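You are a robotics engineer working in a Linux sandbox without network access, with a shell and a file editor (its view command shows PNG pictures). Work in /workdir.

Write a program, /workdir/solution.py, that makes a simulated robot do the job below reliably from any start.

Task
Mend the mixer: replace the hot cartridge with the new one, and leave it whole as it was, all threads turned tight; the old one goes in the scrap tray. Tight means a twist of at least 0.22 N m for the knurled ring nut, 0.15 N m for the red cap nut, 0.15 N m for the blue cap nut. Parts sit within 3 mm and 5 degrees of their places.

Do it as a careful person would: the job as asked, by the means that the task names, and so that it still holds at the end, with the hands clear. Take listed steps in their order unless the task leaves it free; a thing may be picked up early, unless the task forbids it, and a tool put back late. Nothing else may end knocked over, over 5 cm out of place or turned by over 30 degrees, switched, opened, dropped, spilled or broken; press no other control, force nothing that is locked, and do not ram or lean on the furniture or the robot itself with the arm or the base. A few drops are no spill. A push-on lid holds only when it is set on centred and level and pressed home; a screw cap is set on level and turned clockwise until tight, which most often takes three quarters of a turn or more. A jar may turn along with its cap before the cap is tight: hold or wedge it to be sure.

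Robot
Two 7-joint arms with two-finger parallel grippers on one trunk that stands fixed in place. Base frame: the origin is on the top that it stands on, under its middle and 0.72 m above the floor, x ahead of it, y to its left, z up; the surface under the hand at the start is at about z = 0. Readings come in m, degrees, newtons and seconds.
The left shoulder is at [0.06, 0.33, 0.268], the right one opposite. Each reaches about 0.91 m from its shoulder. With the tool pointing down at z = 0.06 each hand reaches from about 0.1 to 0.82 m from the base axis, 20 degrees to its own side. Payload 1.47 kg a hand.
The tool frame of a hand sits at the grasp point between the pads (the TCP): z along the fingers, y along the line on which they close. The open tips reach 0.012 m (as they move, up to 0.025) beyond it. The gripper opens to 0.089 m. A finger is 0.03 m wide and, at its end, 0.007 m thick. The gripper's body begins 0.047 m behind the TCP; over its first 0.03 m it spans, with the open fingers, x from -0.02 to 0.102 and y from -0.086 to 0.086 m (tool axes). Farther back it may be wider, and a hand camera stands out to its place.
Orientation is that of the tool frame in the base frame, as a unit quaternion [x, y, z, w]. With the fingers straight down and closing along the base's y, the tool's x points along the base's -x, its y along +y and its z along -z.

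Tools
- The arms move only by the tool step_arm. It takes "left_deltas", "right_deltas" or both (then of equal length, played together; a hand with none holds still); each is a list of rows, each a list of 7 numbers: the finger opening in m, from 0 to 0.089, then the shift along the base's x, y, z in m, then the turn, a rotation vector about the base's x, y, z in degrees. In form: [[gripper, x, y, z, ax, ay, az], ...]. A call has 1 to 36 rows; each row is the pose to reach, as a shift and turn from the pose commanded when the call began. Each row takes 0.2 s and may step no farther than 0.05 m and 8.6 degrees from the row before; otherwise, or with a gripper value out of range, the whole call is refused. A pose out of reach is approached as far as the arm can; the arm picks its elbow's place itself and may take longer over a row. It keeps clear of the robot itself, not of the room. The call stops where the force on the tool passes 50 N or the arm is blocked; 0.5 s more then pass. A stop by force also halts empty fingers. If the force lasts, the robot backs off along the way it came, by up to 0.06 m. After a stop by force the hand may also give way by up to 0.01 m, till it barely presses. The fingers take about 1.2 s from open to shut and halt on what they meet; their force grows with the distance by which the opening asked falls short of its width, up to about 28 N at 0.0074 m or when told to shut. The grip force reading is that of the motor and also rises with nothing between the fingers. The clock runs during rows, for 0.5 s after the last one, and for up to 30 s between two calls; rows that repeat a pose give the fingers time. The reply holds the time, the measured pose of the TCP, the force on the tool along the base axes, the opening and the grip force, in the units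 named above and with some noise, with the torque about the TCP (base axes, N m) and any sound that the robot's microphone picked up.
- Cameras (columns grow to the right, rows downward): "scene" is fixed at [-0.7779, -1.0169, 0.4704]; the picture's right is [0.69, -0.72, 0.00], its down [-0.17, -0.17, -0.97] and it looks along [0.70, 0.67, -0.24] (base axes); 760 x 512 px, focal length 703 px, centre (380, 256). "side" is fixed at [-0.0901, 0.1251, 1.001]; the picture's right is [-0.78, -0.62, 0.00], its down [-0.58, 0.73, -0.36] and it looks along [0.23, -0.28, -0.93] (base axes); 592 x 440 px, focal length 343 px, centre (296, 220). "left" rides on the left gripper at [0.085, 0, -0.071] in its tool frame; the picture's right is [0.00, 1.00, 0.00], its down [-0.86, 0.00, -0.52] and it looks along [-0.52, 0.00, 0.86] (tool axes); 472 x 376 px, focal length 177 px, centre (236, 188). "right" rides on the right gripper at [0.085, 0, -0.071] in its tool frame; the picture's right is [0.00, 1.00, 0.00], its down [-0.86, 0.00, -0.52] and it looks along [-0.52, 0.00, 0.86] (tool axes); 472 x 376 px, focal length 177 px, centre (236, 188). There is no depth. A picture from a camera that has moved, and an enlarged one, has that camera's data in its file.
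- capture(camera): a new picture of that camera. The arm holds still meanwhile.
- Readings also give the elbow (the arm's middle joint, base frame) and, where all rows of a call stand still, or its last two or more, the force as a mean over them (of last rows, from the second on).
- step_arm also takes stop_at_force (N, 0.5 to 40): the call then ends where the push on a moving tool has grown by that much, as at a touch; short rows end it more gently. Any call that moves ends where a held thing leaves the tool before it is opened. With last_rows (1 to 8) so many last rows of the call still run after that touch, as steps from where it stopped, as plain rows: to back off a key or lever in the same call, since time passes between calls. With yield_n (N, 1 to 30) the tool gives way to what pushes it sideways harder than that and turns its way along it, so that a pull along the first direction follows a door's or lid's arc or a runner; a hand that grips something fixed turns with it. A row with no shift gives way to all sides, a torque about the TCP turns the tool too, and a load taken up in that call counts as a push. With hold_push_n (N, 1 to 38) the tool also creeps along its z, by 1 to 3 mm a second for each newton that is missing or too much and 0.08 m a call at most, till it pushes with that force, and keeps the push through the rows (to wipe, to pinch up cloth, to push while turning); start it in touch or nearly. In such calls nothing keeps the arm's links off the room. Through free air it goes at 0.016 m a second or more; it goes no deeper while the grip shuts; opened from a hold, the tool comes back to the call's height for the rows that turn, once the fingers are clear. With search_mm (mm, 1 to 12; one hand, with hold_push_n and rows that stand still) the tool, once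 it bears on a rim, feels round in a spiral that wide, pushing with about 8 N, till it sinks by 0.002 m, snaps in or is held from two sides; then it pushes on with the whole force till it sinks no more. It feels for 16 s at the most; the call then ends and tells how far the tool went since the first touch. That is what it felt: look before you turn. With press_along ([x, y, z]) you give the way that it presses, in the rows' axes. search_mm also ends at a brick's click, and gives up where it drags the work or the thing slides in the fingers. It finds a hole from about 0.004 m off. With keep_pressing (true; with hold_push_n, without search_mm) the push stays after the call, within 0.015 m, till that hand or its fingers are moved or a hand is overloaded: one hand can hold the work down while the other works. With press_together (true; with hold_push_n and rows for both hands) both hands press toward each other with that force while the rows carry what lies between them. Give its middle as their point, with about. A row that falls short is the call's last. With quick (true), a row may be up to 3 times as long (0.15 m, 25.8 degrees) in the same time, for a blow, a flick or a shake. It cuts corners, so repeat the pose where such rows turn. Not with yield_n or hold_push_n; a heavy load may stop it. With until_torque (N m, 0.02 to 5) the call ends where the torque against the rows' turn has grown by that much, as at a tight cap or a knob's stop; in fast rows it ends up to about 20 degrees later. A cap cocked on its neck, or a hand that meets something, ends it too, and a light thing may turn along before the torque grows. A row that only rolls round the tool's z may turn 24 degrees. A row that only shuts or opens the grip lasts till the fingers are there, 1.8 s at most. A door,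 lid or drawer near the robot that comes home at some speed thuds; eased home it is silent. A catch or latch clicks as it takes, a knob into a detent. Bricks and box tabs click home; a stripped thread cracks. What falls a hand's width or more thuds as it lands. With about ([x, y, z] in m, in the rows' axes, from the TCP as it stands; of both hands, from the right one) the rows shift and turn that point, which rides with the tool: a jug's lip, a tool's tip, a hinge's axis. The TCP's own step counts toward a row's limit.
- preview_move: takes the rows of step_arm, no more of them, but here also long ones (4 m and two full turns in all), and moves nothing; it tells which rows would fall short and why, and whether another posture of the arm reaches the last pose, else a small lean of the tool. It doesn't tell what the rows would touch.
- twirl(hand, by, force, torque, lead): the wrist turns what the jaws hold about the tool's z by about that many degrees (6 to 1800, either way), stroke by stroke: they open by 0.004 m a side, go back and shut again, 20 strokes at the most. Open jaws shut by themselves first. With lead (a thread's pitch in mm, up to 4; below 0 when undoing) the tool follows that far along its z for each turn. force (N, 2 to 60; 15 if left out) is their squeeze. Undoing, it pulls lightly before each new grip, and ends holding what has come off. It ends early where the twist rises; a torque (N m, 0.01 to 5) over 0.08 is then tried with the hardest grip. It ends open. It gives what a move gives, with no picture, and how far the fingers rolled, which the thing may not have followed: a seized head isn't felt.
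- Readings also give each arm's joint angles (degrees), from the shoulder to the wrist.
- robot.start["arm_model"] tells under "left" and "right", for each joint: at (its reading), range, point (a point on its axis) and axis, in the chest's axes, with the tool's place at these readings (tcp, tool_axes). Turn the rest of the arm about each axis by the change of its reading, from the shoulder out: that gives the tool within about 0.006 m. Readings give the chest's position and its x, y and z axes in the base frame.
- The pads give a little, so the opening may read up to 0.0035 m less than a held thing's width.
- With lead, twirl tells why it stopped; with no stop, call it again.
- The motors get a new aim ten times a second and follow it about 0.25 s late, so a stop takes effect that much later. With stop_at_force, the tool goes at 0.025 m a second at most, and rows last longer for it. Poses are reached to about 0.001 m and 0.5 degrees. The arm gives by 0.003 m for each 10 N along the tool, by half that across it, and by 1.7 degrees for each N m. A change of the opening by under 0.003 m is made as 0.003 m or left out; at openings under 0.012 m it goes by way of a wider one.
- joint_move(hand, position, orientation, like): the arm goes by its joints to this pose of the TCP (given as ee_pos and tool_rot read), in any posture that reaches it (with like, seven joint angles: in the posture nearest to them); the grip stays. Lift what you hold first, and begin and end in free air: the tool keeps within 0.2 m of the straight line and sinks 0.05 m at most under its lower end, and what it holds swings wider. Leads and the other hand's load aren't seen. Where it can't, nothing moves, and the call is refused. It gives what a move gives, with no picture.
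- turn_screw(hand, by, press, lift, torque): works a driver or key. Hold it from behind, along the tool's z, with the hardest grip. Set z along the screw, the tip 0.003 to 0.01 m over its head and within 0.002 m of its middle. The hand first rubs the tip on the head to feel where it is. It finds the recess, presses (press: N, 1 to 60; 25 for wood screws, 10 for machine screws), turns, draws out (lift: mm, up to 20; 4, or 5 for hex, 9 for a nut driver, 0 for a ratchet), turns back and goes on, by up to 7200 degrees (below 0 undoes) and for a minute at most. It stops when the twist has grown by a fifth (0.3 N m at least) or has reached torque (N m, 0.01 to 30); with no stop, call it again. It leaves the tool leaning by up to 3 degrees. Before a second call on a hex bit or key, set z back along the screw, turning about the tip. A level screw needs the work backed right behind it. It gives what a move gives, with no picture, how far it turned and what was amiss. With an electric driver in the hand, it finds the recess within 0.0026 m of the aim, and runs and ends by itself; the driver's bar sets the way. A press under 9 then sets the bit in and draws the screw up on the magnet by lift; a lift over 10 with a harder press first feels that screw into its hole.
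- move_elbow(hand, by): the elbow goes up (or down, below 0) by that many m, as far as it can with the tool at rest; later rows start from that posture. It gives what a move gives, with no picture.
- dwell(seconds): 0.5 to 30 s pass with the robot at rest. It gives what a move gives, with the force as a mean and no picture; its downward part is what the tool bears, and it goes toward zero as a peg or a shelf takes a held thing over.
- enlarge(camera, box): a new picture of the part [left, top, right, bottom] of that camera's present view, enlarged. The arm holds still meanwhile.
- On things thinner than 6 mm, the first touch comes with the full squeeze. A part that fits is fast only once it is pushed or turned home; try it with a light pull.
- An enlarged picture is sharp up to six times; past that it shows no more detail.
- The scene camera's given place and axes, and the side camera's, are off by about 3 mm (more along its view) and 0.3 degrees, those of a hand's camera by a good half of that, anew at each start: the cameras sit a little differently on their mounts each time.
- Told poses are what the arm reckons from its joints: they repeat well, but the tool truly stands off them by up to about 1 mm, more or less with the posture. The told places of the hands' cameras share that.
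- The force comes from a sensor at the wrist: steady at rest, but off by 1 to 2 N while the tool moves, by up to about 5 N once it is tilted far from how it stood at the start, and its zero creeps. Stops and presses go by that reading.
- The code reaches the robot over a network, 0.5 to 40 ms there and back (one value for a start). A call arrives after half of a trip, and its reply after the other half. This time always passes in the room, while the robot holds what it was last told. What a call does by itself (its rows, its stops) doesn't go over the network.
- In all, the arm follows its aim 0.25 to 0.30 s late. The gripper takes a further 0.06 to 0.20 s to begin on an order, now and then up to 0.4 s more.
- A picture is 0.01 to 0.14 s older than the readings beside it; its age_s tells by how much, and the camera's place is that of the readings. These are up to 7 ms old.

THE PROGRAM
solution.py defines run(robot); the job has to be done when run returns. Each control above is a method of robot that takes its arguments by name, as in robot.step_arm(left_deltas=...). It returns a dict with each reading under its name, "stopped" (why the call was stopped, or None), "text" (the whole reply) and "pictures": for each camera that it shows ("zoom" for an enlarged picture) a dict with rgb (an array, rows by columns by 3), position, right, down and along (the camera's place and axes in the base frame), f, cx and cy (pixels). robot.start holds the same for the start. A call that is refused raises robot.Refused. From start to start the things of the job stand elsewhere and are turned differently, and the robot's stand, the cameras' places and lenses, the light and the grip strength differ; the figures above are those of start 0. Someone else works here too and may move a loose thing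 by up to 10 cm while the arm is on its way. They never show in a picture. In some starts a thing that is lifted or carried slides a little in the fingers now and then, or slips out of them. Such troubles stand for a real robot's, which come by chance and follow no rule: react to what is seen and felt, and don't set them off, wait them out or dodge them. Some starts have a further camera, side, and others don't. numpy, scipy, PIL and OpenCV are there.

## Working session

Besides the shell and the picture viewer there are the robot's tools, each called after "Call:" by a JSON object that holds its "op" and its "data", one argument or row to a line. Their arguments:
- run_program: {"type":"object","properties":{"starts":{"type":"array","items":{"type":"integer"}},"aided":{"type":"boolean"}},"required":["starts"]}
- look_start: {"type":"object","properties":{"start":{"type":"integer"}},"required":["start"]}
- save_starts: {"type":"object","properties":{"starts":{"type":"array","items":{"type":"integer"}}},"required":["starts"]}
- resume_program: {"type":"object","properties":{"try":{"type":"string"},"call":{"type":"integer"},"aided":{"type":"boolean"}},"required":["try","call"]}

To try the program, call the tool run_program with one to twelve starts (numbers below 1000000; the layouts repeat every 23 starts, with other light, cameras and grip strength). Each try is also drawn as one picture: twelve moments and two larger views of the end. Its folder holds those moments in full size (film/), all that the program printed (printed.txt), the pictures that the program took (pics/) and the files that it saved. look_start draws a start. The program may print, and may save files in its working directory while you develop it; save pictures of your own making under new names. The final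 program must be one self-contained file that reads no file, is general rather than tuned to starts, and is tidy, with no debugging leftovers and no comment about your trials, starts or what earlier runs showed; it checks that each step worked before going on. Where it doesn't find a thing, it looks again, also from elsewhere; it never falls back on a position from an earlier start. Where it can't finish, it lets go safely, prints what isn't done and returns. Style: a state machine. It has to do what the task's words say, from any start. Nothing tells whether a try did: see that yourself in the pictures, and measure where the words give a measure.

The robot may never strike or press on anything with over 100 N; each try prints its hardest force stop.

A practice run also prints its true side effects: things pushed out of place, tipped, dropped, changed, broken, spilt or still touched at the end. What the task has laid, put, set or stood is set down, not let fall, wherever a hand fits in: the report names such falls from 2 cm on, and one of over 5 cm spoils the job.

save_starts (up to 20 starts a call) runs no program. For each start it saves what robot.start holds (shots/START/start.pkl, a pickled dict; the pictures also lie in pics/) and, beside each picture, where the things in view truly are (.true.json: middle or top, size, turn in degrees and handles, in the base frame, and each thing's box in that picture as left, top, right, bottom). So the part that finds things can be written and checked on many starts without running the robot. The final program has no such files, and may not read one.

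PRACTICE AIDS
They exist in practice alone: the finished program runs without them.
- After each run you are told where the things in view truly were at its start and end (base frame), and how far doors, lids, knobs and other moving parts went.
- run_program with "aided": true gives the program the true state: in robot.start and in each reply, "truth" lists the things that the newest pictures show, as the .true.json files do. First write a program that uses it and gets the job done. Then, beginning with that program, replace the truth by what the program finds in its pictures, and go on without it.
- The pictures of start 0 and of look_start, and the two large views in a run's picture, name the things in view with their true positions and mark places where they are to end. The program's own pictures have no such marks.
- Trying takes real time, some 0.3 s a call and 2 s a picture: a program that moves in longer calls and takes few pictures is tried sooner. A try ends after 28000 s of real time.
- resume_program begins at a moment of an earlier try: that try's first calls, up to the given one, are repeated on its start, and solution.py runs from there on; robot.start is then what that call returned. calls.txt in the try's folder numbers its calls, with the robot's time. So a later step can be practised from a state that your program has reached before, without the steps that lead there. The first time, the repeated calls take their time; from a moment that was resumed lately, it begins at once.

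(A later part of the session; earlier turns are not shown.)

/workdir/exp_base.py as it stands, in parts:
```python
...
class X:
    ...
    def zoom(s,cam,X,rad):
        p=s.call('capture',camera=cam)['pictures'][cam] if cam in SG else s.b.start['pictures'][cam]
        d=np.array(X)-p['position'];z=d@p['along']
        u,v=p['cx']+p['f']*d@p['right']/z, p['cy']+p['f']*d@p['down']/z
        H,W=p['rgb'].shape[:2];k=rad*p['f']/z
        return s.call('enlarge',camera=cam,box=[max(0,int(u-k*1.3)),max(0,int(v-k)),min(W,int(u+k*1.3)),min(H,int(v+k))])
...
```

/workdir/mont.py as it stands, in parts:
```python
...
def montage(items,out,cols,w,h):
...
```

```bash
cd /workdir && cat src/g_mender.py
```

```text
# ---------------------------------------------------------------------------- the state machine

SAFE_HEIGHT = .40
UNSEEN = [Block([(UP * .3, UP), (vec(.15, 0, 0), vec(-1, 0, 0))]),
          *(Block([(edge, -edge)]) for edge in (vec(.61, 0, 0), vec(0, .56, 0), vec(0, -.65, 0)))]
STOWED = (vec(-160, 25, 0, 70, 0, 85), vec(-20, -30, 0, 110, 0, 100))
HOVER = .05
ELBOW_ROOM = .075       # kept free round a part that is set aside
MOST_TURNS, MOST_SETBACKS = 7, 8


class State(enum.Enum):
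    SURVEY = enum.auto()
    NEXT_JOB = enum.auto()
    UNSCREW = enum.auto()
    LIFT_OFF = enum.auto()
    SET_DOWN = enum.auto()
    SCRAP = enum.auto()
    PICK_UP = enum.auto()
    FIT = enum.auto()
    TIGHTEN = enum.auto()
    SEARCH = enum.auto()
    RECOVER = enum.auto()
    WITHDRAW = enum.auto()
    DONE = enum.auto()


class Goal(enum.Enum):
    READY = "stand ready"
    ASIDE = "take off"
    SCRAPPED = "scrap"
    FITTED = "fit"


class Mender:
    """Works through a list of jobs. Each state is the method of that name and tells the next state."""

    def __init__(self, robot):
        self.rig = Rig(robot)
        self.eyes = Eyes(self.rig)
        self.parts = cap, lever, shroud, ring_nut, old, new = make_parts()
        self.jobs = [(Goal.READY, new), *((Goal.ASIDE, part) for part in (cap, lever, shroud, ring_nut)),
                     (Goal.SCRAPPED, old), *((Goal.FITTED, part) for part in (new, ring_nut, shroud, lever, cap))]
        self.worker = self.arm = self.rig.arms["right"]    # the arm for the valves, and the one now at work
        self.mixer = self.tray = None
        self.setbacks = 0

    def run(self):
        state = State.SURVEY
        while state is not State.DONE:
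            try:
                state = getattr(self, state.name.lower())()
            except Setback as setback:
                print(f"{state.name}: {setback}")
                self.setbacks += 1
                state = State.DONE if state is State.WITHDRAW else State.RECOVER
        for goal, part in self.jobs:
            print(f"Not done: {goal.value} the {part.name}, which is {part.place.value}.")
        if not self.jobs:
            print("The mixer is mended.")

    @property
    def goal(self):
        return self.jobs[0][0]

    @property
    def part(self):
        return self.jobs[0][1]

    def note(self, part, place, pose=None):
        """Keeps track of where a part is, and of the room that it takes up there."""
        part.place, part.pose = place, pose or part.pose
        self.rig.solids[part.name] = [] if place in (Place.IN_HAND, Place.LOST) else part.solids(part.pose)

    def job_done(self):
        self.jobs.pop(0)
        self.setbacks = 0
        return State.NEXT_JOB

    # States

    def survey(self):
        for arm in self.rig.arms.values():
            arm.go(Pose(vec(arm.aim.at[:2], SAFE_HEIGHT), arm.aim.axes))
        self.rig.solids["unseen"] = UNSEEN
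        for arm in self.rig.arms.values():
            arm.travel(Pose(vec(.25, -.25 * SIDE[arm.hand], SAFE_HEIGHT), attitude(0)))
        self.mixer, self.tray, leaflet, clutter = self.eyes.survey()
        del self.rig.solids["unseen"]
        self.rig.solids.update(mixer=mixer_solids(self.mixer), neck=[neck_solid(self.mixer)], clutter=clutter,
                               walls=bench_limits(self.mixer), tray=tray_solids(self.tray),
                               leaflet=[leaflet_solid(leaflet)])
        middle = self.mixer.world(vec(0, -VALVE_SPACING / 2, 0))
        self.worker = max(self.rig.arms.values(), key=lambda arm: length(shoulder(arm.hand) - middle))
        *stack, new = self.parts
        for part in self.parts:
            part.home = self.mixer.carrying(standing(UP * part.seat, 180 if part.rod else 0))
        for part in stack:
            self.note(part, part.place, part.home)
        sighting = self.eyes.spot(new)
        self.note(new, Place.ON_BENCH if sighting else Place.LOST, sighting or standing(vec(.25, middle[1], 0)))
        self.engage(self.worker)
        for part in self.parts:
            part.reach = self.plan_reach(part)
        return State.NEXT_JOB

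    def next_job(self):
        if not self.jobs:
            return State.WITHDRAW
        goal, part = self.jobs[0]
        if part.place is Place.LOST:
            return State.SEARCH
        if part.place is Place.ON_BENCH:
            settled = goal is Goal.ASIDE or goal is Goal.READY and self.stands_ready(part)
            return self.job_done() if settled else State.PICK_UP
        if part.place is Place.IN_HAND:
            return State.SCRAP if goal is Goal.SCRAPPED else State.SET_DOWN
        if part.place is Place.IN_TRAY:
            return self.job_done()
        if goal is Goal.FITTED:
            return State.TIGHTEN if part.tight else State.LIFT_OFF
        return State.UNSCREW if part.place is Place.SCREWED else State.LIFT_OFF

    def unscrew(self):
        part, reach = self.part, self.part.reach
        self.come_to_valve(part)
        if not part.undone:
            self.feel_axis(part)
        if part.undone > 360 * MOST_TURNS:
            raise Setback(f"the {part.name} does not come off its thread")
        for _ in range(int(np.ceil((150 if part.undone else 900) / (reach.high - reach.low)))):
            self.regrip(part, reach.low)
            self.turn(part, reach.high)
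            part.undone += reach.high - reach.low
        return State.LIFT_OFF

    def lift_off(self):
        part, arm = self.part, self.worker
        self.come_to_valve(part)
        self.regrip(part, part.reach.middle, part.loose)
        start = arm.aim
        if part.place is Place.SCREWED and arm.glide(start.raised(.006), .002, stop_at_force=6):
            arm.let_go(part.ease)
            return State.UNSCREW
        arm.load = Load(part, start.inverse().carrying(part.loose), part.width)
        self.note(part, Place.IN_HAND)
        if not arm.work(UP * .005, lambda gain, push: gain > .002 and push < 3):
            arm.let_go(part.ease)
            self.note(part, Place.ON_VALVE)
            raise Setback(f"the {part.name} sits fast")
        arm.go(start.moved(part.lifted.at - part.loose.at), .008)
        return State.NEXT_JOB

    def set_down(self):
        part, arm = self.part, self.arm
        spot = self.plan_spot(part)
        self.put(spot)
        self.note(part, Place.ON_BENCH, spot)
        self.back_off(part)
        self.look_at(part)
        return State.NEXT_JOB

    def scrap(self):
        part, arm = self.part, self.arm
        self.go_and_view(self.tray.at, .3)
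        self.tray = self.eyes.tray(arm, self.tray)
        self.rig.solids["tray"] = tray_solids(self.tray)
        leans = [(yaw, lean) for lean in (75, 60, 45, 0) for yaw in range(0, 360, 15)]
        side = arm.load.pose.inverse().axes[:, 0] * (1, 1, 0)
        beds = [laid(part, self.tray.world(UP * TRAY_FLOOR), side, yaw, lean) for yaw, lean in leans]
        best = arm.easiest([self.way_down(arm, bed) for bed in beds], part.ease,
                           costs=np.array([(75 - lean) / 3000 for _, lean in leans]))
        if best is None:
            return State.SET_DOWN
        self.put(beds[best])
        self.note(part, Place.IN_TRAY, beds[best])
        arm.go(arm.aim.raised(HOVER + TRAY_SIZE[2]))
        self.look_at(part)
        return State.NEXT_JOB

    def pick_up(self):
        part = self.part
        finisher = self.finisher()
        for arm in (finisher, finisher.other):
            self.engage(arm)
            if self.plan_pick(part):
                break
        else:
            raise Setback(f"neither hand gets at the {part.name}")
        for _ in range(3):
            self.look_at(part)
            pick = self.plan_pick(part)
            if not pick:
                return State.NEXT_JOB
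            arm.set_grip(part.gape)
            arm.travel(part.pose.carrying(pick.grip).moved(pick.back))
            believed = part.pose
            self.sight(part)
            if length(part.pose.at - believed.at) < .005:
                break
        pose = part.pose.carrying(pick.grip)
        arm.go(pose.moved(pick.back))
        if arm.feel_toward(pose, force=5) > .003:
            raise Setback(f"the fingers met something on their way to the {part.name}")
        arm.set_grip(0)
        if not arm.holds(part.width):
            raise Setback(f"the fingers did not close on the {part.name}")
        arm.load = Load(part, pick.grip.inverse(), part.width)
        self.note(part, Place.IN_HAND)
        arm.go(pose.moved(pick.back), .01)
        return State.FIT if self.goal is Goal.FITTED and pick.fit_for_valve else State.NEXT_JOB

    def fit(self):
        part, arm = self.part, self.worker
        grip = part.grip(part.reach.middle, part.reach.tilt)
        arm.load = Load(part, grip.inverse(), part.width)
        seated = part.loose.carrying(grip)
        arm.travel(part.lifted.carrying(grip))
        for _ in range(4):
            if arm.feel_toward(seated.raised(-.003)) < .003 + part.leeway:
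                break
            arm.play([(arm.aim, 0)] * 2, hold_push_n=8, search_mm=4, press_along=(-UP).tolist())
            seated = Pose(vec(arm.pose.at[:2], seated.at[2]), seated.axes)
        else:
            arm.go(Pose(vec(arm.aim.at[:2], part.lifted.carrying(grip).at[2]), arm.aim.axes), .008)
            raise Setback(f"the {part.name} does not go onto its seat")
        if not part.tight:
            arm.work(UP * -.004, lambda gain, push: gain < .0008 and push > 6
                     and arm.pose.at[2] < seated.at[2] + .0015)
        arm.let_go(part.ease)
        self.note(part, Place.ON_VALVE, part.home)
        if part.tight:
            return State.TIGHTEN
        self.back_off(part)
        return self.job_done()

    def tighten(self):
        part, arm = self.part, self.worker
        self.come_to_valve(part)
        turned = self.screw_home(part)
        if turned < .5 * part.undone:
            raise Setback(f"the {part.name} has jammed on its thread")
        self.note(part, Place.SCREWED)
        self.back_off(part)
        return self.job_done()

    def search(self):
        part = self.part
        for arm in (self.arm, self.arm.other):
            self.engage(arm)
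            for shift in [np.zeros(3)] + [heading(yaw) * .15 for yaw in (0, 90, 270, 180)]:
                try:
                    self.go_and_view(vec(part.pose.at[:2], 0) + shift, .35)
                except Setback:
                    continue
                sighting = self.eyes.spot(part, arm)
                if sighting:
                    self.note(part, self.place_of(sighting), sighting)
                    return State.NEXT_JOB
        self.setbacks = MOST_SETBACKS
        raise Setback(f"the {part.name} is nowhere to be seen")

    def recover(self):
        arm = self.arm
        if self.mixer is None:
            return State.SURVEY if self.setbacks <= 2 else State.DONE
        if arm.load and not arm.holds(arm.load.width):
            part, last = arm.load.part, arm.pose.carrying(arm.load.pose)
            on_stem = length((last.at - part.home.at)[:2]) < .006
            arm.let_go(part.gape)
            self.note(part, Place.ON_VALVE if on_stem else Place.LOST, part.home if on_stem else last)
        elif not arm.load:
            arm.set_grip(max(arm.grip, self.part.gape))
        if self.setbacks > MOST_SETBACKS:
            return State.WITHDRAW
        self.rise(arm)
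        return State.NEXT_JOB

    def withdraw(self):
        arm = self.arm
        if arm.load:
            part = arm.load.part
            spot = self.plan_spot(part)
            self.put(spot)
            self.note(part, Place.ON_BENCH, spot)
        self.rise(arm)
        arm.travel(Pose(vec(.25, -.33 * SIDE[arm.hand], SAFE_HEIGHT), attitude(0)))
        return State.DONE

    # Choosing arms, grips and places

    def engage(self, arm):
        """Sets an arm to work, with the other one out of its way."""
        self.arm, idle = arm, arm.other
        if all(np.abs(idle.posture[:6] - posture).max() > 15 for posture in STOWED):
            postures = [vec(posture, np.clip(idle.posture[6], -120, 120)) for posture in STOWED]
            idle.take_posture(postures[np.argmax(idle.slack(np.array(postures), idle.opening) > 0)])

    def finisher(self):
        """The arm that takes the part to where the job wants it."""
        if self.goal is not Goal.SCRAPPED:
            return self.worker
        return min(self.rig.arms.values(), key=lambda arm: length(shoulder(arm.hand) - self.tray.at))

    def place_of(self, pose):
        inside = np.all(np.abs(self.tray.local(pose.at))[:2] < TRAY_SIZE[:2] / 2)
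        return Place.IN_TRAY if inside and self.goal is Goal.SCRAPPED else Place.ON_BENCH

    def plan_reach(self, part):
        """The widest swing that the hand has round a part on a valve, at the least tilt that will do."""
        yaws = np.arange(0, 360, 5.0)
        wanted = 100 if part.tight else 15
        self.rig.solids["rod"] = part.solids(part.home)[2:]
        reaches = []
        for tilt in (0, 6, 12, 18, 21, 24):
            ways = [[pose.carrying(part.grip(yaw, tilt)) for pose in (part.home, part.lifted)] for yaw in yaws]
            slack = np.min([self.worker.slack_along(ways, opening, ignore=[part.name for part in self.parts])[0]
                            for opening in (part.width, part.ease)], axis=0)
            blocked = np.flatnonzero(np.tile(slack < .0015, 2))
            widest = np.argmax(np.diff(blocked))
            low, high = 5.0 * (blocked[widest] + 1), 5.0 * (blocked[widest + 1] - 1)
            surplus = max(0, high - low - wanted) / 2
            if high >= low:
                reaches.append(Reach(tilt, low + surplus, high - surplus))
        del self.rig.solids["rod"]
        best = max(reaches, key=lambda reach: reach.high - reach.low - reach.tilt * .6, default=None)
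        if best is None or part.tight and best.high - best.low < 20:
            raise Setback(f"the hand has no room at the {part.name}")
        return best

    def plan_pick(self, part, arm=None, pose=None, only_for_valve=False):
        """How to take a part from the bench: if that can be, with the grip that it needs at the valve."""
        arm, pose = arm or self.arm, pose or part.pose
        yaws = np.arange(0, 360, 10.0)
        choices = []
        if arm is self.worker and pose.axes[2, 2] > .95:
            choices.append((True, [(yaw, part.reach.tilt) for yaw in ([part.reach.middle] if part.rod else yaws)]))
        if not only_for_valve and pose.axes[2, 2] > .95:
            choices.append((False, [(yaw, tilt) for yaw in yaws for tilt in (0, 20, 40)]))
        elif not only_for_valve:
            upward = bearing(pose.axes[2])
            choices.append((False, [(upward + lean, tilt) for lean in (0, -12, 12) for tilt in range(30, 61, 6)]))
        for fit_for_valve, angles in choices:
            grips = [part.grip(yaw, tilt) for yaw, tilt in angles]
            picks = [Pick(grip, back, fit_for_valve) for grip in grips
                     for back in (UP * HOVER, pose.carrying(grip).axes[:, 2] * -HOVER)]
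            ways = [[pose.carrying(pick.grip).moved(pick.back * share) for share in (1, .5, 0)] for pick in picks]
            costs = np.array([tilt / 10000 for _, tilt in angles]).repeat(2)
            best = arm.easiest(ways, part.gape, costs=costs)
            if best is not None:
                return picks[best]
        return None

    def stands_ready(self, part):
        """Whether a part stands out of the way of the work, and where the working hand can take it."""
        return (length((part.pose.at - self.mixer.at)[:2]) > .2
                and self.plan_pick(part, self.worker, only_for_valve=True) is not None)

    def way_down(self, arm, pose):
        """The poses of the tool that lower the held part to a pose."""
        tool = pose.carrying(arm.load.pose.inverse())
        return [tool.raised(HOVER), tool.raised(HOVER / 2), tool]

    def plan_spot(self, part):
        """A free place on the bench to stand the held part on, from which it can be taken again."""
        spots = self.eyes.bare_spots()
        balls = np.column_stack([spots + UP * .01, np.full(len(spots), ELBOW_ROOM)])[:, None, :]
        things = [solid for name, solids in self.rig.solids.items() if name != "table" for solid in solids]
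        spots = spots[(gap(balls, things) > 0) & (length(spots - self.mixer.at) > .22)]
        finisher = self.finisher()
        for spot in spots[np.argsort(length(spots - self.mixer.at))][::2]:
            poses = [standing(spot, yaw) for yaw in range(0, 360, 15)]
            best = self.arm.easiest([self.way_down(self.arm, pose) for pose in poses], part.gape)
            if best is not None and self.plan_pick(part, finisher, poses[best], finisher is self.worker):
                return poses[best]
        raise Setback(f"there is no free place for the {part.name}")

    # Looking

    def go_and_view(self, point, distance):
        """Brings the hand's camera over a point, as nearly straight over it as there is room for."""
        angles = [(yaw, slant) for slant in (0, 25, 50) for yaw in range(0, 360, 20)]
        poses = [view_pose(point, yaw, slant, distance) for yaw, slant in angles]
        best = self.arm.easiest([[pose] for pose in poses], self.arm.opening, room=TRAVEL_ROOM,
                                costs=np.array([slant / 2000 for _, slant in angles]))
        if best is None:
            raise Setback("the camera does not get there")
        self.arm.travel(poses[best])

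    def look_at(self, part):
        self.go_and_view(part.pose.world(UP * part.height / 2), .2)
        self.sight(part)

    def sight(self, part):
        """Makes sure, from where the hand is, just how a part stands."""
        sighting = self.eyes.locate(part, self.arm)
        self.note(part, self.place_of(sighting) if sighting else Place.LOST, sighting)
        if not sighting:
            raise Setback(f"the {part.name} is not where it was")

    # Handling

    def put(self, pose):
        """Lowers the held part to a pose until the bench bears it, and lets go."""
        arm, part = self.arm, self.arm.load.part
        hover, _, down = self.way_down(arm, pose)
        arm.travel(hover)
        arm.go(down.raised(.02))
        if arm.feel_toward(down.raised(-.008)) > .008 + .02:
            raise Setback(f"something is in the way of the {part.name}")
        arm.let_go(part.gape)

    def back_off(self, part):
        """Takes the open fingers straight up, clear of a part."""
        top = self.over_valve(part) if part.place is not Place.ON_BENCH else self.arm.aim.at[2] + HOVER
        self.arm.go(Pose(vec(self.arm.aim.at[:2], top), self.arm.aim.axes))

    def over_valve(self, part):
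        return part.lifted.carrying(part.grip(0, part.reach.tilt)).at[2]

    def rise(self, arm):
        """Takes a hand that is low among things straight up, as far as there is room for it."""
        for _ in range(8):
            here, above = ([[arm.aim.raised(height)]] for height in (0, .015))
            if arm.slack_along(here, arm.opening, room=TRAVEL_ROOM)[0][0] >= 0:
                return
            if arm.slack_along(above, arm.opening, ignore=[part.name for part in self.parts])[0][0] < -.004:
                return
            arm.glide(above[0][0], .008)

    def come_to_valve(self, part):
        """Brings the open fingers down round a part on a valve, unless they are there."""
        self.engage(self.worker)
        arm, grip = self.worker, part.grip(part.reach.middle, part.reach.tilt)
        if length(part.home.local(arm.aim.world(UP * tip_reach(part.width))) - UP * part.hold) < .016:
            return
        arm.set_grip(part.ease + .004)
        arm.travel(part.lifted.carrying(grip))
        if arm.feel_toward(part.loose.carrying(grip), force=5) > .003:
            raise Setback(f"the fingers met something on their way to the {part.name}")

    def arc(self, part, yaw, pose):
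        """The tool's poses on the way round a part on a valve, from where the hand is to a yaw."""
        now = bearing(part.home.axes.T @ self.worker.aim.axes[:, 1]) + 90
        now = part.reach.middle + wrap(now - part.reach.middle)
        count = max(1, int(np.ceil(abs(yaw - now) / (ROW_TURN - .4))))
        return [pose.carrying(part.grip(y, part.reach.tilt)) for y in np.linspace(now, yaw, count + 1)[1:]]

    def regrip(self, part, yaw, pose=None):
        """Opens the fingers, goes round a part on a valve and takes hold of it again."""
        arm, opening = self.worker, max(self.worker.grip, part.ease)
        arc = self.arc(part, yaw, pose or part.home)
        steps = [(pose, opening) for pose in [arm.aim] + arc + arc[-1:]] + [(arc[-1], 0)]
        if arm.play(steps, about=part.home.at + UP * part.hold) or not arm.holds(part.width):
            raise Setback(f"the fingers did not close on the {part.name}")

    def turn(self, part, yaw, **options):
        """Turns the part that the fingers hold on a valve. Tells why it stopped, or None."""
        arc = self.arc(part, yaw, part.home)
        return self.worker.play([(pose, 0) for pose in arc + arc[-1:]], about=part.home.at + UP * part.hold,
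                                **options)

    def feel_axis(self, part):
        """Finds the valve's axis: from whatever side the fingers grip a nut, it lies midway between them."""
        arm = self.worker
        for _ in range(2):
            normals, offsets = [], []
            for yaw in (part.reach.high, part.reach.low):
                self.regrip(part, yaw)
                normals.append(arm.pose.axes[:2, 1])
                offsets.append((arm.pose.world(UP * tip_reach(part.width)) - part.home.at) @ arm.pose.axes[:, 1])
            shift = vec(np.linalg.solve(normals, offsets), 0)
            for other in self.parts:
                if other is part or other.seat < part.seat and length(other.home.at[:2] - part.home.at[:2]) < .01:
                    other.home = other.home.moved(shift)

    def screw_home(self, part):
        """Turns a nut clockwise until it bears well over the twist it needs. Tells how far that was."""
        arm, reach = self.worker, part.reach
        enough, turned = part.tight * 1.3 + .05, 0.0
        while turned < part.undone + 540:
            self.regrip(part, reach.high)
            rest = arm.twist(part.home.at)
            stopped = self.turn(part, reach.low, until_torque=part.tight)
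            turned += reach.high - reach.low
            if stopped:
                self.regrip(part, reach.high)
                rest = arm.twist(part.home.at)
                for yaw in np.arange(reach.high - 4, reach.low, -3):
                    self.turn(part, yaw)
                    if arm.twist(part.home.at) - rest >= enough:
                        arm.let_go(part.ease)
                        return turned
        raise Setback(f"the {part.name} does not come tight")


def run(robot):
    Mender(robot).run()
```

```bash
cd /workdir && cat eyes_true.py dev2.py dev_true.py sim.py pr.sh geo.py; ls runs; ls shots/0 shots/0/pics
```

```text
import json as _json
NAMES={'red cap nut':'red cap nut','lever':'tap lever','shroud':'chrome shroud','ring nut':'knurled ring nut','old cartridge':'hot cartridge','new cartridge':'new cartridge'}
def pose_from_truth(t,part):
    c=vec(t['centre']);R=turn(UP*t['yaw'])@turn(vec(-t['tilt'],0,0))
    if t['tilt']<30: R=turn(UP*t['yaw'])
    elif R[0,2]>.9 and c[1]>.3: R=turn(UP*180)@R
    R=R@turn(UP*-90)
    return Pose(c-R@vec(.022 if part.rod else 0,0,part.height/2),R)
def pick_truth(truth,part,cold):
    c=[t for t in truth if t['name']==NAMES[part.name] and not(part.name in('lever','shroud') and length(vec(t['centre'])[:2]-cold[:2])<.03)]
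    return c[0] if c else None
class Eyes:
    def __init__(s,rig): s.rig=rig;s.seen=[];s.dice=np.random.default_rng(1);s.cold=None
    def shot(s,cam,tag,zoom=None):
        r=s.rig.call('capture',camera=cam);n=getattr(s.rig,'n',0)
        rec=dict(n=n,cam=cam,tag=tag,truth=r['truth'],opening=s.rig.reading.get(cam+'_opening'))
        if zoom is not None:
            p=r['pictures'][cam];d=zoom[0]-p['position'];z=d@p['along']
            u,v=p['cx']+p['f']*d@p['right']/z, p['cy']+p['f']*d@p['down']/z
            H,W=p['rgb'].shape[:2];k=zoom[1]*p['f']/z
            b=[max(0,int(u-k*1.255)),max(0,int(v-k)),min(W,int(u+k*1.255)),min(H,int(v+k))]
            if b[2]-b[0]>8 and b[3]-b[1]>8: s.rig.call('enlarge',camera=cam,box=b);rec['zoom']=n+1
        open('looks.jsonl','a').write(_json.dumps(rec)+'\n')
        return r['truth']
    def survey(s):
        s.seen=list(s.rig.robot.start['truth'])+s.shot('left','survey')+s.shot('right','survey')+s.shot('scene','survey')
        T={t['name']:t for t in s.seen}
        s.cold=vec(T['blue cap nut']['centre'])
        s.mixer=standing(vec(s.cold[0],s.cold[1]+.15,0)+vec(s.dice.normal(0,.001,2),0))
        L=T['leaflet'];yaw=L['yaw']+90;Y=T['scrap tray']
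        return s.mixer,standing(vec(Y['centre'][:2],0),Y['yaw']+90),standing(vec(L['centre'][:2],0)-heading(yaw)*.0965,yaw),[box(s.mixer.at+vec(.17,.225,0),(.05,.155,.024))]
    def spot(s,part,arm=None):
        t=pick_truth(s.shot(arm.hand,'spot '+part.name) if arm else s.seen[::-1],part,s.cold)
        return t and pose_from_truth(t,part)
    def locate(s,part,arm):
        t=pick_truth(s.shot(arm.hand,'locate '+part.name,(part.pose.world(UP*part.height/2),.055)),part,s.cold)
        if not t: return None
        p=pose_from_truth(t,part);print('   sees',part.name,t['centre'],t['yaw'],t['tilt'],'off',((p.at-part.pose.at)*1000).round(1))
        return p.moved(vec(s.dice.normal(0,NOISE[0],2),0))
    def tray(s,arm,old):
        Y=[t for t in s.shot(arm.hand,'tray') if t['name']=='scrap tray'][0]
        return standing(vec(Y['centre'][:2],0),Y['yaw']+90)
    def bare_spots(s):
        g=np.array([(x,y,0) for x in np.arange(.16,.52,.02) for y in np.arange(-.6,.6,.02)])
        return g+vec(0,s.cold[1]+.075,0)
NOISE=[.0007]
import time as _time
np.set_printoptions(precision=4,suppress=True,linewidth=200)
_call=Rig.call
def _logged(self,control,**k):
    self.n=getattr(self,'n',0)+1
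    try: r=_call(self,control,**k)
    except Declined as e:
        print(f'  #{self.n} DECLINED',str(e)[:150]);raise
    if control in('step_arm','joint_move','dwell'):
        h=k.get('hand') or ('left' if 'left_deltas' in k else 'right')
        rows=k.get(h+'_deltas',[])
        opt={a[:6]:b for a,b in k.items() if a in('stop_at_force','until_torque','hold_push_n','search_mm')}
        ex=[l[:200] for l in r['text'].split('\n') if not l.startswith(('left','right','time','chest','stopped','truth'))]
        print(f"  #{self.n} {control[:5]}{len(rows) or ''} {h[0]} t={r['time']} p={r[h+'_ee_pos']} F={r[h+'_ft_force']} Mz={r[h+'_moment'][2]} o={r[h+'_opening']} g={r[h+'_finger_force']} q={[round(x) for x in r[h+'_joint angles']]} {opt or ''} {r['stopped'] or ''} {ex or ''}")
    return r
Rig.call=_logged
def _wrap(name):
    f=getattr(Mender,name)
    def g(self):
        print(f"@ {name} {self.part.name if self.jobs else ''} call {getattr(self.rig,'n',0)} t={self.rig.reading['time']} cpu={_time.process_time():.0f}")
        return f(self)
    setattr(Mender,name,g)
for _s in State:
    if _s.name not in('DONE','NEXT_JOB'): _wrap(_s.name.lower())
def _tell(self,part,tag,believed):
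    t=pick_truth(self.eyes.shot(self.arm.hand,tag+' '+part.name,(believed.world(UP*part.height/2),.055)),part,self.eyes.cold)
    if t:
        p=pose_from_truth(t,part);d=p.world(UP*part.height/2)-believed.world(UP*part.height/2)
        print(f"   T {tag} {part.name} {t['centre']} yaw {t['yaw']} tilt {t['tilt']} off(mm) {(d*1000).round(1)} tool {(d@self.arm.pose.axes*1000).round(1)} dyaw {wrap(bearing(p.axes[:,0])-bearing(believed.axes[:,0])):.0f}")
    else: print('   T',tag,part.name,'unseen')
_travel=Arm.travel
def _tr(self,pose):
    _travel(self,pose)
    if self.load: _tell(M[0],self.load.part,'held',self.pose.carrying(self.load.pose))
Arm.travel=_tr
_back=Mender.back_off
def _bo(self,part):
    _back(self,part)
    if part.place is not Place.ON_BENCH: _tell(self,part,'fitted',part.home)
Mender.back_off=_bo
_axis=Mender.feel_axis
def _fa(self,part):
    _axis(self,part);print('   axis',part.home.at,part.reach)
Mender.feel_axis=_fa
_twist=Arm.twist
def _tw(self,about):
    t=_twist(self,about);print('   twist',round(t,3));return t
Arm.twist=_tw
M=[None]
def run(robot):
    M[0]=Mender(robot);M[0].run()
"""Kinematic stand-in to test the planning on all layouts."""
import pickle,json,glob,time,sys,os
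import numpy as np;np.set_printoptions(precision=3,suppress=True,linewidth=200)
for f in sorted(glob.glob('src/[a-d]_*.py'))+['eyes_true.py','src/g_mender.py']: exec(compile(open(f).read(),f,'exec'))
def things(k):
    T={}
    for f in glob.glob(f'shots/{k}/pics/*.true.json'):
        for t in json.load(open(f))['things']: T[t['name']]=t
    return T
class Kin:
    class Refused(Exception): pass
    def __init__(s,k):
        s.start=pickle.load(open(f'shots/{k}/start.pkl','rb'));s.r=dict(s.start);s.T=things(k);s.start['truth']=list(s.T.values());s.m=None;s.worst=(1,'')
    def put(s,h,q):
        p=tool_pose(h,q);s.r=dict(s.r);s.r.update({h+'_ee_pos':p.at,h+'_tool_rot':Rotation.from_matrix(p.axes).as_quat(),h+'_joint angles':q,'stopped':None})
    def joint_move(s,hand,position,orientation,like): s.put(hand,np.array(like));s.moves=getattr(s,'moves',0)+1;return s.r
    def step_arm(s,about=None,**k):
        h='left' if 'left_deltas' in k else 'right';rows=k[h+'_deltas'];a=s.m.rig.arms[h];p=a.aim
        assert len(rows)<=36
        ab=p.at+(0 if about is None else np.array(about));q=np.array(s.r[h+'_joint angles'],float)
        for r in rows[::3]+rows[-1:]:
            g=p.turned(np.array(r[4:]),ab).moved(np.array(r[1:4]));Q,ok=solve_postures(h,[g],q);q=Q[0]
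            if not ok[0]: print('   UNREACHED',g.at)
        s.put(h,q);s.r[h+'_opening']=rows[-1][0] or s.m.part.width
        if 'until_torque' in k: s.r['stopped']='torque'
        return s.r
    def capture(s,camera): return dict(truth=s.start['truth'])
Eyes.shot=lambda s,*a:s.rig.robot.start['truth']
Eyes.locate=lambda s,part,arm:part.pose
Mender.screw_home=lambda s,p:2000
_put=Mender.put
def put(s,pose): print(f' {s.part.name}>{s.arm.hand[0]}({pose.at[0]:.2f},{pose.at[1]:.2f})'+('' if pose.axes[2,2]>.99 else f'lean{np.degrees(np.arccos(pose.axes[2,2])):.0f}'),end='');_put(s,pose)
Mender.put=put
for k in map(int,sys.argv[1:]):
    R=Kin(k)
    if 'blue cap nut' not in R.T: c=R.T['scrap tray']['centre'];R.start['truth'].append(dict(name='blue cap nut',centre=[.065,c[1]+.225,.106]))
    m=R.m=Mender(R);t=time.time();print('==',k,end='');m.run()
    if '-r' in os.environ.get('V',''): print([(p.name,p.reach) for p in m.parts])
    print('   time',round(time.time()-t),'moves',R.moves,flush=True)
#!/bin/bash
# pr.sh dir from to [width]: compact log between two call numbers
awk -v a=$2 -v b=$3 '/^  #/{n=substr($1,2)+0} n>=a&&n<=b' runs/$1/printed.txt | sed -E "s/stopped in row/SR/; s/the commanded pose[^\[]*//; s/\((right|left) hand\): the force on the tool changed by as much as was asked;/F/; s/\['stops so far[^]]*\]//; s/ q=\[[^]]*\]//; s/ +/ /g" | cut -c1-${4:-200}
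import json,numpy as np,cv2
from PIL import Image
def load(path):
    p=json.load(open(path.replace('.png','.json')))
    for k in('position','right','down','along'):p[k]=np.array(p[k])
    p['rgb']=np.array(Image.open(path).convert('RGB'))
    return p
def proj(p,X):
    d=np.asarray(X,float)-p['position']
    z=d@p['along']
    return np.stack([p['cx']+p['f']*(d@p['right'])/z, p['cy']+p['f']*(d@p['down'])/z],-1)
def ray(p,u,v):
    d=p['along']+p['right']*(u-p['cx'])/p['f']+p['down']*(v-p['cy'])/p['f']
    return d/np.linalg.norm(d)
def onz(p,u,v,z):
    d=ray(p,u,v);return p['position']+d*(z-p['position'][2])/d[2]
def tri(obs):
    A=np.zeros((3,3));b=np.zeros(3)
    for p,u,v in obs:
        d=ray(p,u,v);M=np.eye(3)-np.outer(d,d);A+=M;b+=M@p['position']
    return np.linalg.solve(A,b)
003_start11
003_start6
004_start1
004_start16
004_start18
004_start19
004_start24
004_start27
004_start4
004_start47
004_start7
004_start9
005_start2
006_start2
007_start2
008_start0
008_start2
009_start7
010_start7
011_start7
012_start7
013_start7
014_start7
015_start7
016_start2
017_start2
018_start2
019_start2
020_start2
021_start2
022_start2
023_start0
023_start2
024_start0
024_start2
024_start3
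024_start7
shots/0:
pics
start.pkl

shots/0/pics:
000_left.json
000_left.png
000_left.true.json
000_right.json
000_right.png
000_right.true.json
000_scene.json
000_scene.png
000_scene.true.json
000_side.json
000_side.png
000_side.true.json
```

```bash
cd /workdir && ls runs/024_start3 runs/024_start3/pics | head -80; python3 - <<'E'
import json
for l in open('runs/024_start3/looks.jsonl'):
    r=json.loads(l);print(r['n'],r['cam'],r['tag'],r.get('zoom'),r['opening'])
E
cat mont.py topview.py; cat shots/0/pics/000_scene.true.json | head -c 3000
```

```text
runs/024_start3:
calls.txt
film
film.png
looks.jsonl
pics
printed.txt
solution.py

runs/024_start3/pics:
000_left.json
000_left.png
000_right.json
000_right.png
000_scene.json
000_scene.png
000_side.json
000_side.png
007_left.json
007_left.png
008_right.json
008_right.png
009_scene.json
009_scene.png
016_right.json
016_right.png
017_zoom.json
017_zoom.png
020_right.json
020_right.png
021_zoom.json
021_zoom.png
032_right.json
032_right.png
033_zoom.json
033_zoom.png
041_right.json
041_right.png
042_zoom.json
042_zoom.png
127_right.json
127_right.png
128_zoom.json
128_zoom.png
137_right.json
137_right.png
138_zoom.json
138_zoom.png
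151_right.json
151_right.png
152_zoom.json
152_zoom.png
160_right.json
160_right.png
161_zoom.json
161_zoom.png
173_right.json
173_right.png
174_zoom.json
174_zoom.png
183_right.json
183_right.png
184_zoom.json
184_zoom.png
263_right.json
263_right.png
264_zoom.json
264_zoom.png
271_right.json
271_right.png
272_zoom.json
272_zoom.png
287_right.json
287_right.png
288_zoom.json
288_zoom.png
289_right.json
289_right.png
291_right.json
291_right.png
6 left survey None 0.089
7 right survey None 0.089
8 scene survey None None
13 right locate new cartridge 14 0.089
17 right locate new cartridge 18 0.0336
26 right held new cartridge 27 0.0077
34 right locate new cartridge 35 0.0336
99 right held red cap nut 100 0.0237
108 right locate red cap nut 109 0.0384
121 right held lever 122 0.0269
129 right locate lever 130 0.0422
141 right held shroud 142 0.0461
150 right locate shroud 151 0.0602
221 right held ring nut 222 0.0368
229 right locate ring nut 230 0.0525
244 right held old cartridge 245 0.0077
246 right tray None 0.0077
248 right held old cartridge 249 0.0077
256 right locate old cartridge 257 0.0336
259 right locate new cartridge 260 0.0336
263 right locate new cartridge 264 0.0336
271 right held new cartridge 272 0.0077
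287 right fitted new cartridge 288 0.0166
291 right locate ring nut 292 0.0166
295 right locate ring nut 296 0.0515
303 right held ring nut 304 0.0371
357 right fitted ring nut 358 0.0467
360 right locate shroud 361 0.0467
365 right locate shroud 366 0.0595
373 right held shroud 374 0.0454
382 right fitted shroud 383 0.0547
387 right locate lever 388 0.0547
391 right locate lever 392 0.0419
400 right held lever 401 0.0272
409 right fitted lever 410 0.0371
413 right locate red cap nut 414 0.0371
417 right locate red cap nut 418 0.0371
425 right held red cap nut 426 0.0224
480 right fitted red cap nut 481 0.0326
import sys,numpy as np
from PIL import Image,ImageDraw
def montage(items,out,cols,w,h):
    rows=(len(items)+cols-1)//cols
    M=Image.new('RGB',(cols*w,rows*h))
    for k,(im,l) in enumerate(items):
        if isinstance(im,str): im=Image.open(im).convert('RGB')
        elif isinstance(im,np.ndarray): im=Image.fromarray(im)
        s=min(w/im.width,h/im.height)
        im=im.resize((int(im.width*s),int(im.height*s)),Image.LANCZOS)
        ImageDraw.Draw(im).text((3,3),str(l),fill=(255,255,0))
        M.paste(im,((k%cols)*w,(k//cols)*h))
    M.save(out)
if __name__=='__main__':
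    out,cols,w,h=sys.argv[1],int(sys.argv[2]),int(sys.argv[3]),int(sys.argv[4])
    montage([(f,f[-28:]) for f in sys.argv[5:]],out,cols,w,h)
from geo import *
def top(p,z=0,xr=(-.3,.9),yr=(-1.0,1.1),res=.003):
    xs=np.arange(xr[1],xr[0],-res);ys=np.arange(yr[1],yr[0],-res)
    X,Y=np.meshgrid(xs,ys,indexing='ij')
    P=np.stack([X,Y,0*X+z],-1);uv=proj(p,P).astype(np.float32)
    uv[(P-p['position'])@p['along']<0.01]=-10
    im=cv2.remap(p['rgb'],uv[...,0],uv[...,1],cv2.INTER_LINEAR)
    return im
def grid(im,xr=(-.3,.9),yr=(-1.0,1.1),res=.003,step=.1):
    for x in np.arange(np.ceil(xr[0]/step)*step,xr[1],step):
        r=int(round((xr[1]-x)/res));im[max(r-0,0):r+1,::4]=(0,255,0);cv2.putText(im,f'{x:.2f}',(0,r),0,.3,(255,255,0))
    for y in np.arange(np.ceil(yr[0]/step)*step,yr[1],step):
        c=int(round((yr[1]-y)/res));im[::4,c:c+1]=(0,255,0);cv2.putText(im,f'{y:.2f}',(c,im.shape[0]-3),0,.3,(255,255,0))
    return im
{"time_s": 0.0, "things": [{"name": "new cartridge", "centre": [0.063, 0.123, 0.039], "size": [0.02, 0.02, 0.078], "yaw": 151.0, "tilt": 0, "foot_top_z": [0.0, 0.078]}, {"name": "chrome shroud", "centre": [0.065, -0.075, 0.062], "size": [0.046, 0.046, 0.036], "yaw": -90.0, "tilt": 0, "foot_top_z": [0.044, 0.08], "box": [317, 294, 342, 318]}, {"name": "tap lever", "centre": [0.043, -0.075, 0.089], "size": [0.028, 0.072, 0.018], "yaw": -90.0, "tilt": 0, "foot_top_z": [0.08, 0.098], "box": [304, 286, 337, 299]}, {"name": "chrome shroud", "centre": [0.065, -0.225, 0.062], "size": [0.046, 0.046, 0.036], "yaw": -90.0, "tilt": 0, "foot_top_z": [0.044, 0.08], "box": [374, 311, 401, 338]}, {"name": "tap lever", "centre": [0.043, -0.225, 0.089], "size": [0.028, 0.072, 0.018], "yaw": -90.0, "tilt": 0, "foot_top_z": [0.08, 0.098], "box": [362, 303, 396, 318]}, {"name":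 "red cap nut", "centre": [0.065, -0.075, 0.106], "size": [0.024, 0.024, 0.016], "yaw": -90.0, "tilt": 0, "foot_top_z": [0.098, 0.114], "box": [323, 277, 336, 288]}, {"name": "blue cap nut", "centre": [0.065, -0.225, 0.106], "size": [0.024, 0.024, 0.016], "yaw": -90.0, "tilt": 0, "foot_top_z": [0.098, 0.114], "box": [381, 294, 395, 306]}, {"name": "scrap", "top": [0.235, -0.45, 0.004], "size": [0.124, 0.094], "yaw": -90.0}, {"name": "leaflet", "centre": [0.388, -0.09, 0.133], "size": [0.42, 0.193, 0.265], "yaw": -96.0, "tilt": 0, "foot_top_z": [0.0, 0.265], "box": [350, 178, 550, 336]}, {"name": "scrap tray", "centre": [0.235, -0.45, 0.015], "size": [0.13, 0.1, 0.03], "yaw": -90.0, "tilt": 0, "foot_top_z": [0.0, 0.03], "box": [507, 333, 601, 382]}]}
```

```bash
cd /workdir && python3 - <<'E'
from mont import montage
import glob
f=sorted(glob.glob('runs/024_start3/pics/*zoom.png'))
montage([(x,x[-12:]) for x in f],'v/z3.png',4,470,375)
montage([(f'runs/024_start3/pics/{n}.png',n) for n in('007_left','008_right','009_scene','000_side')],'v/s3.png',2,760,512)
E
```

```text
(no output)
```

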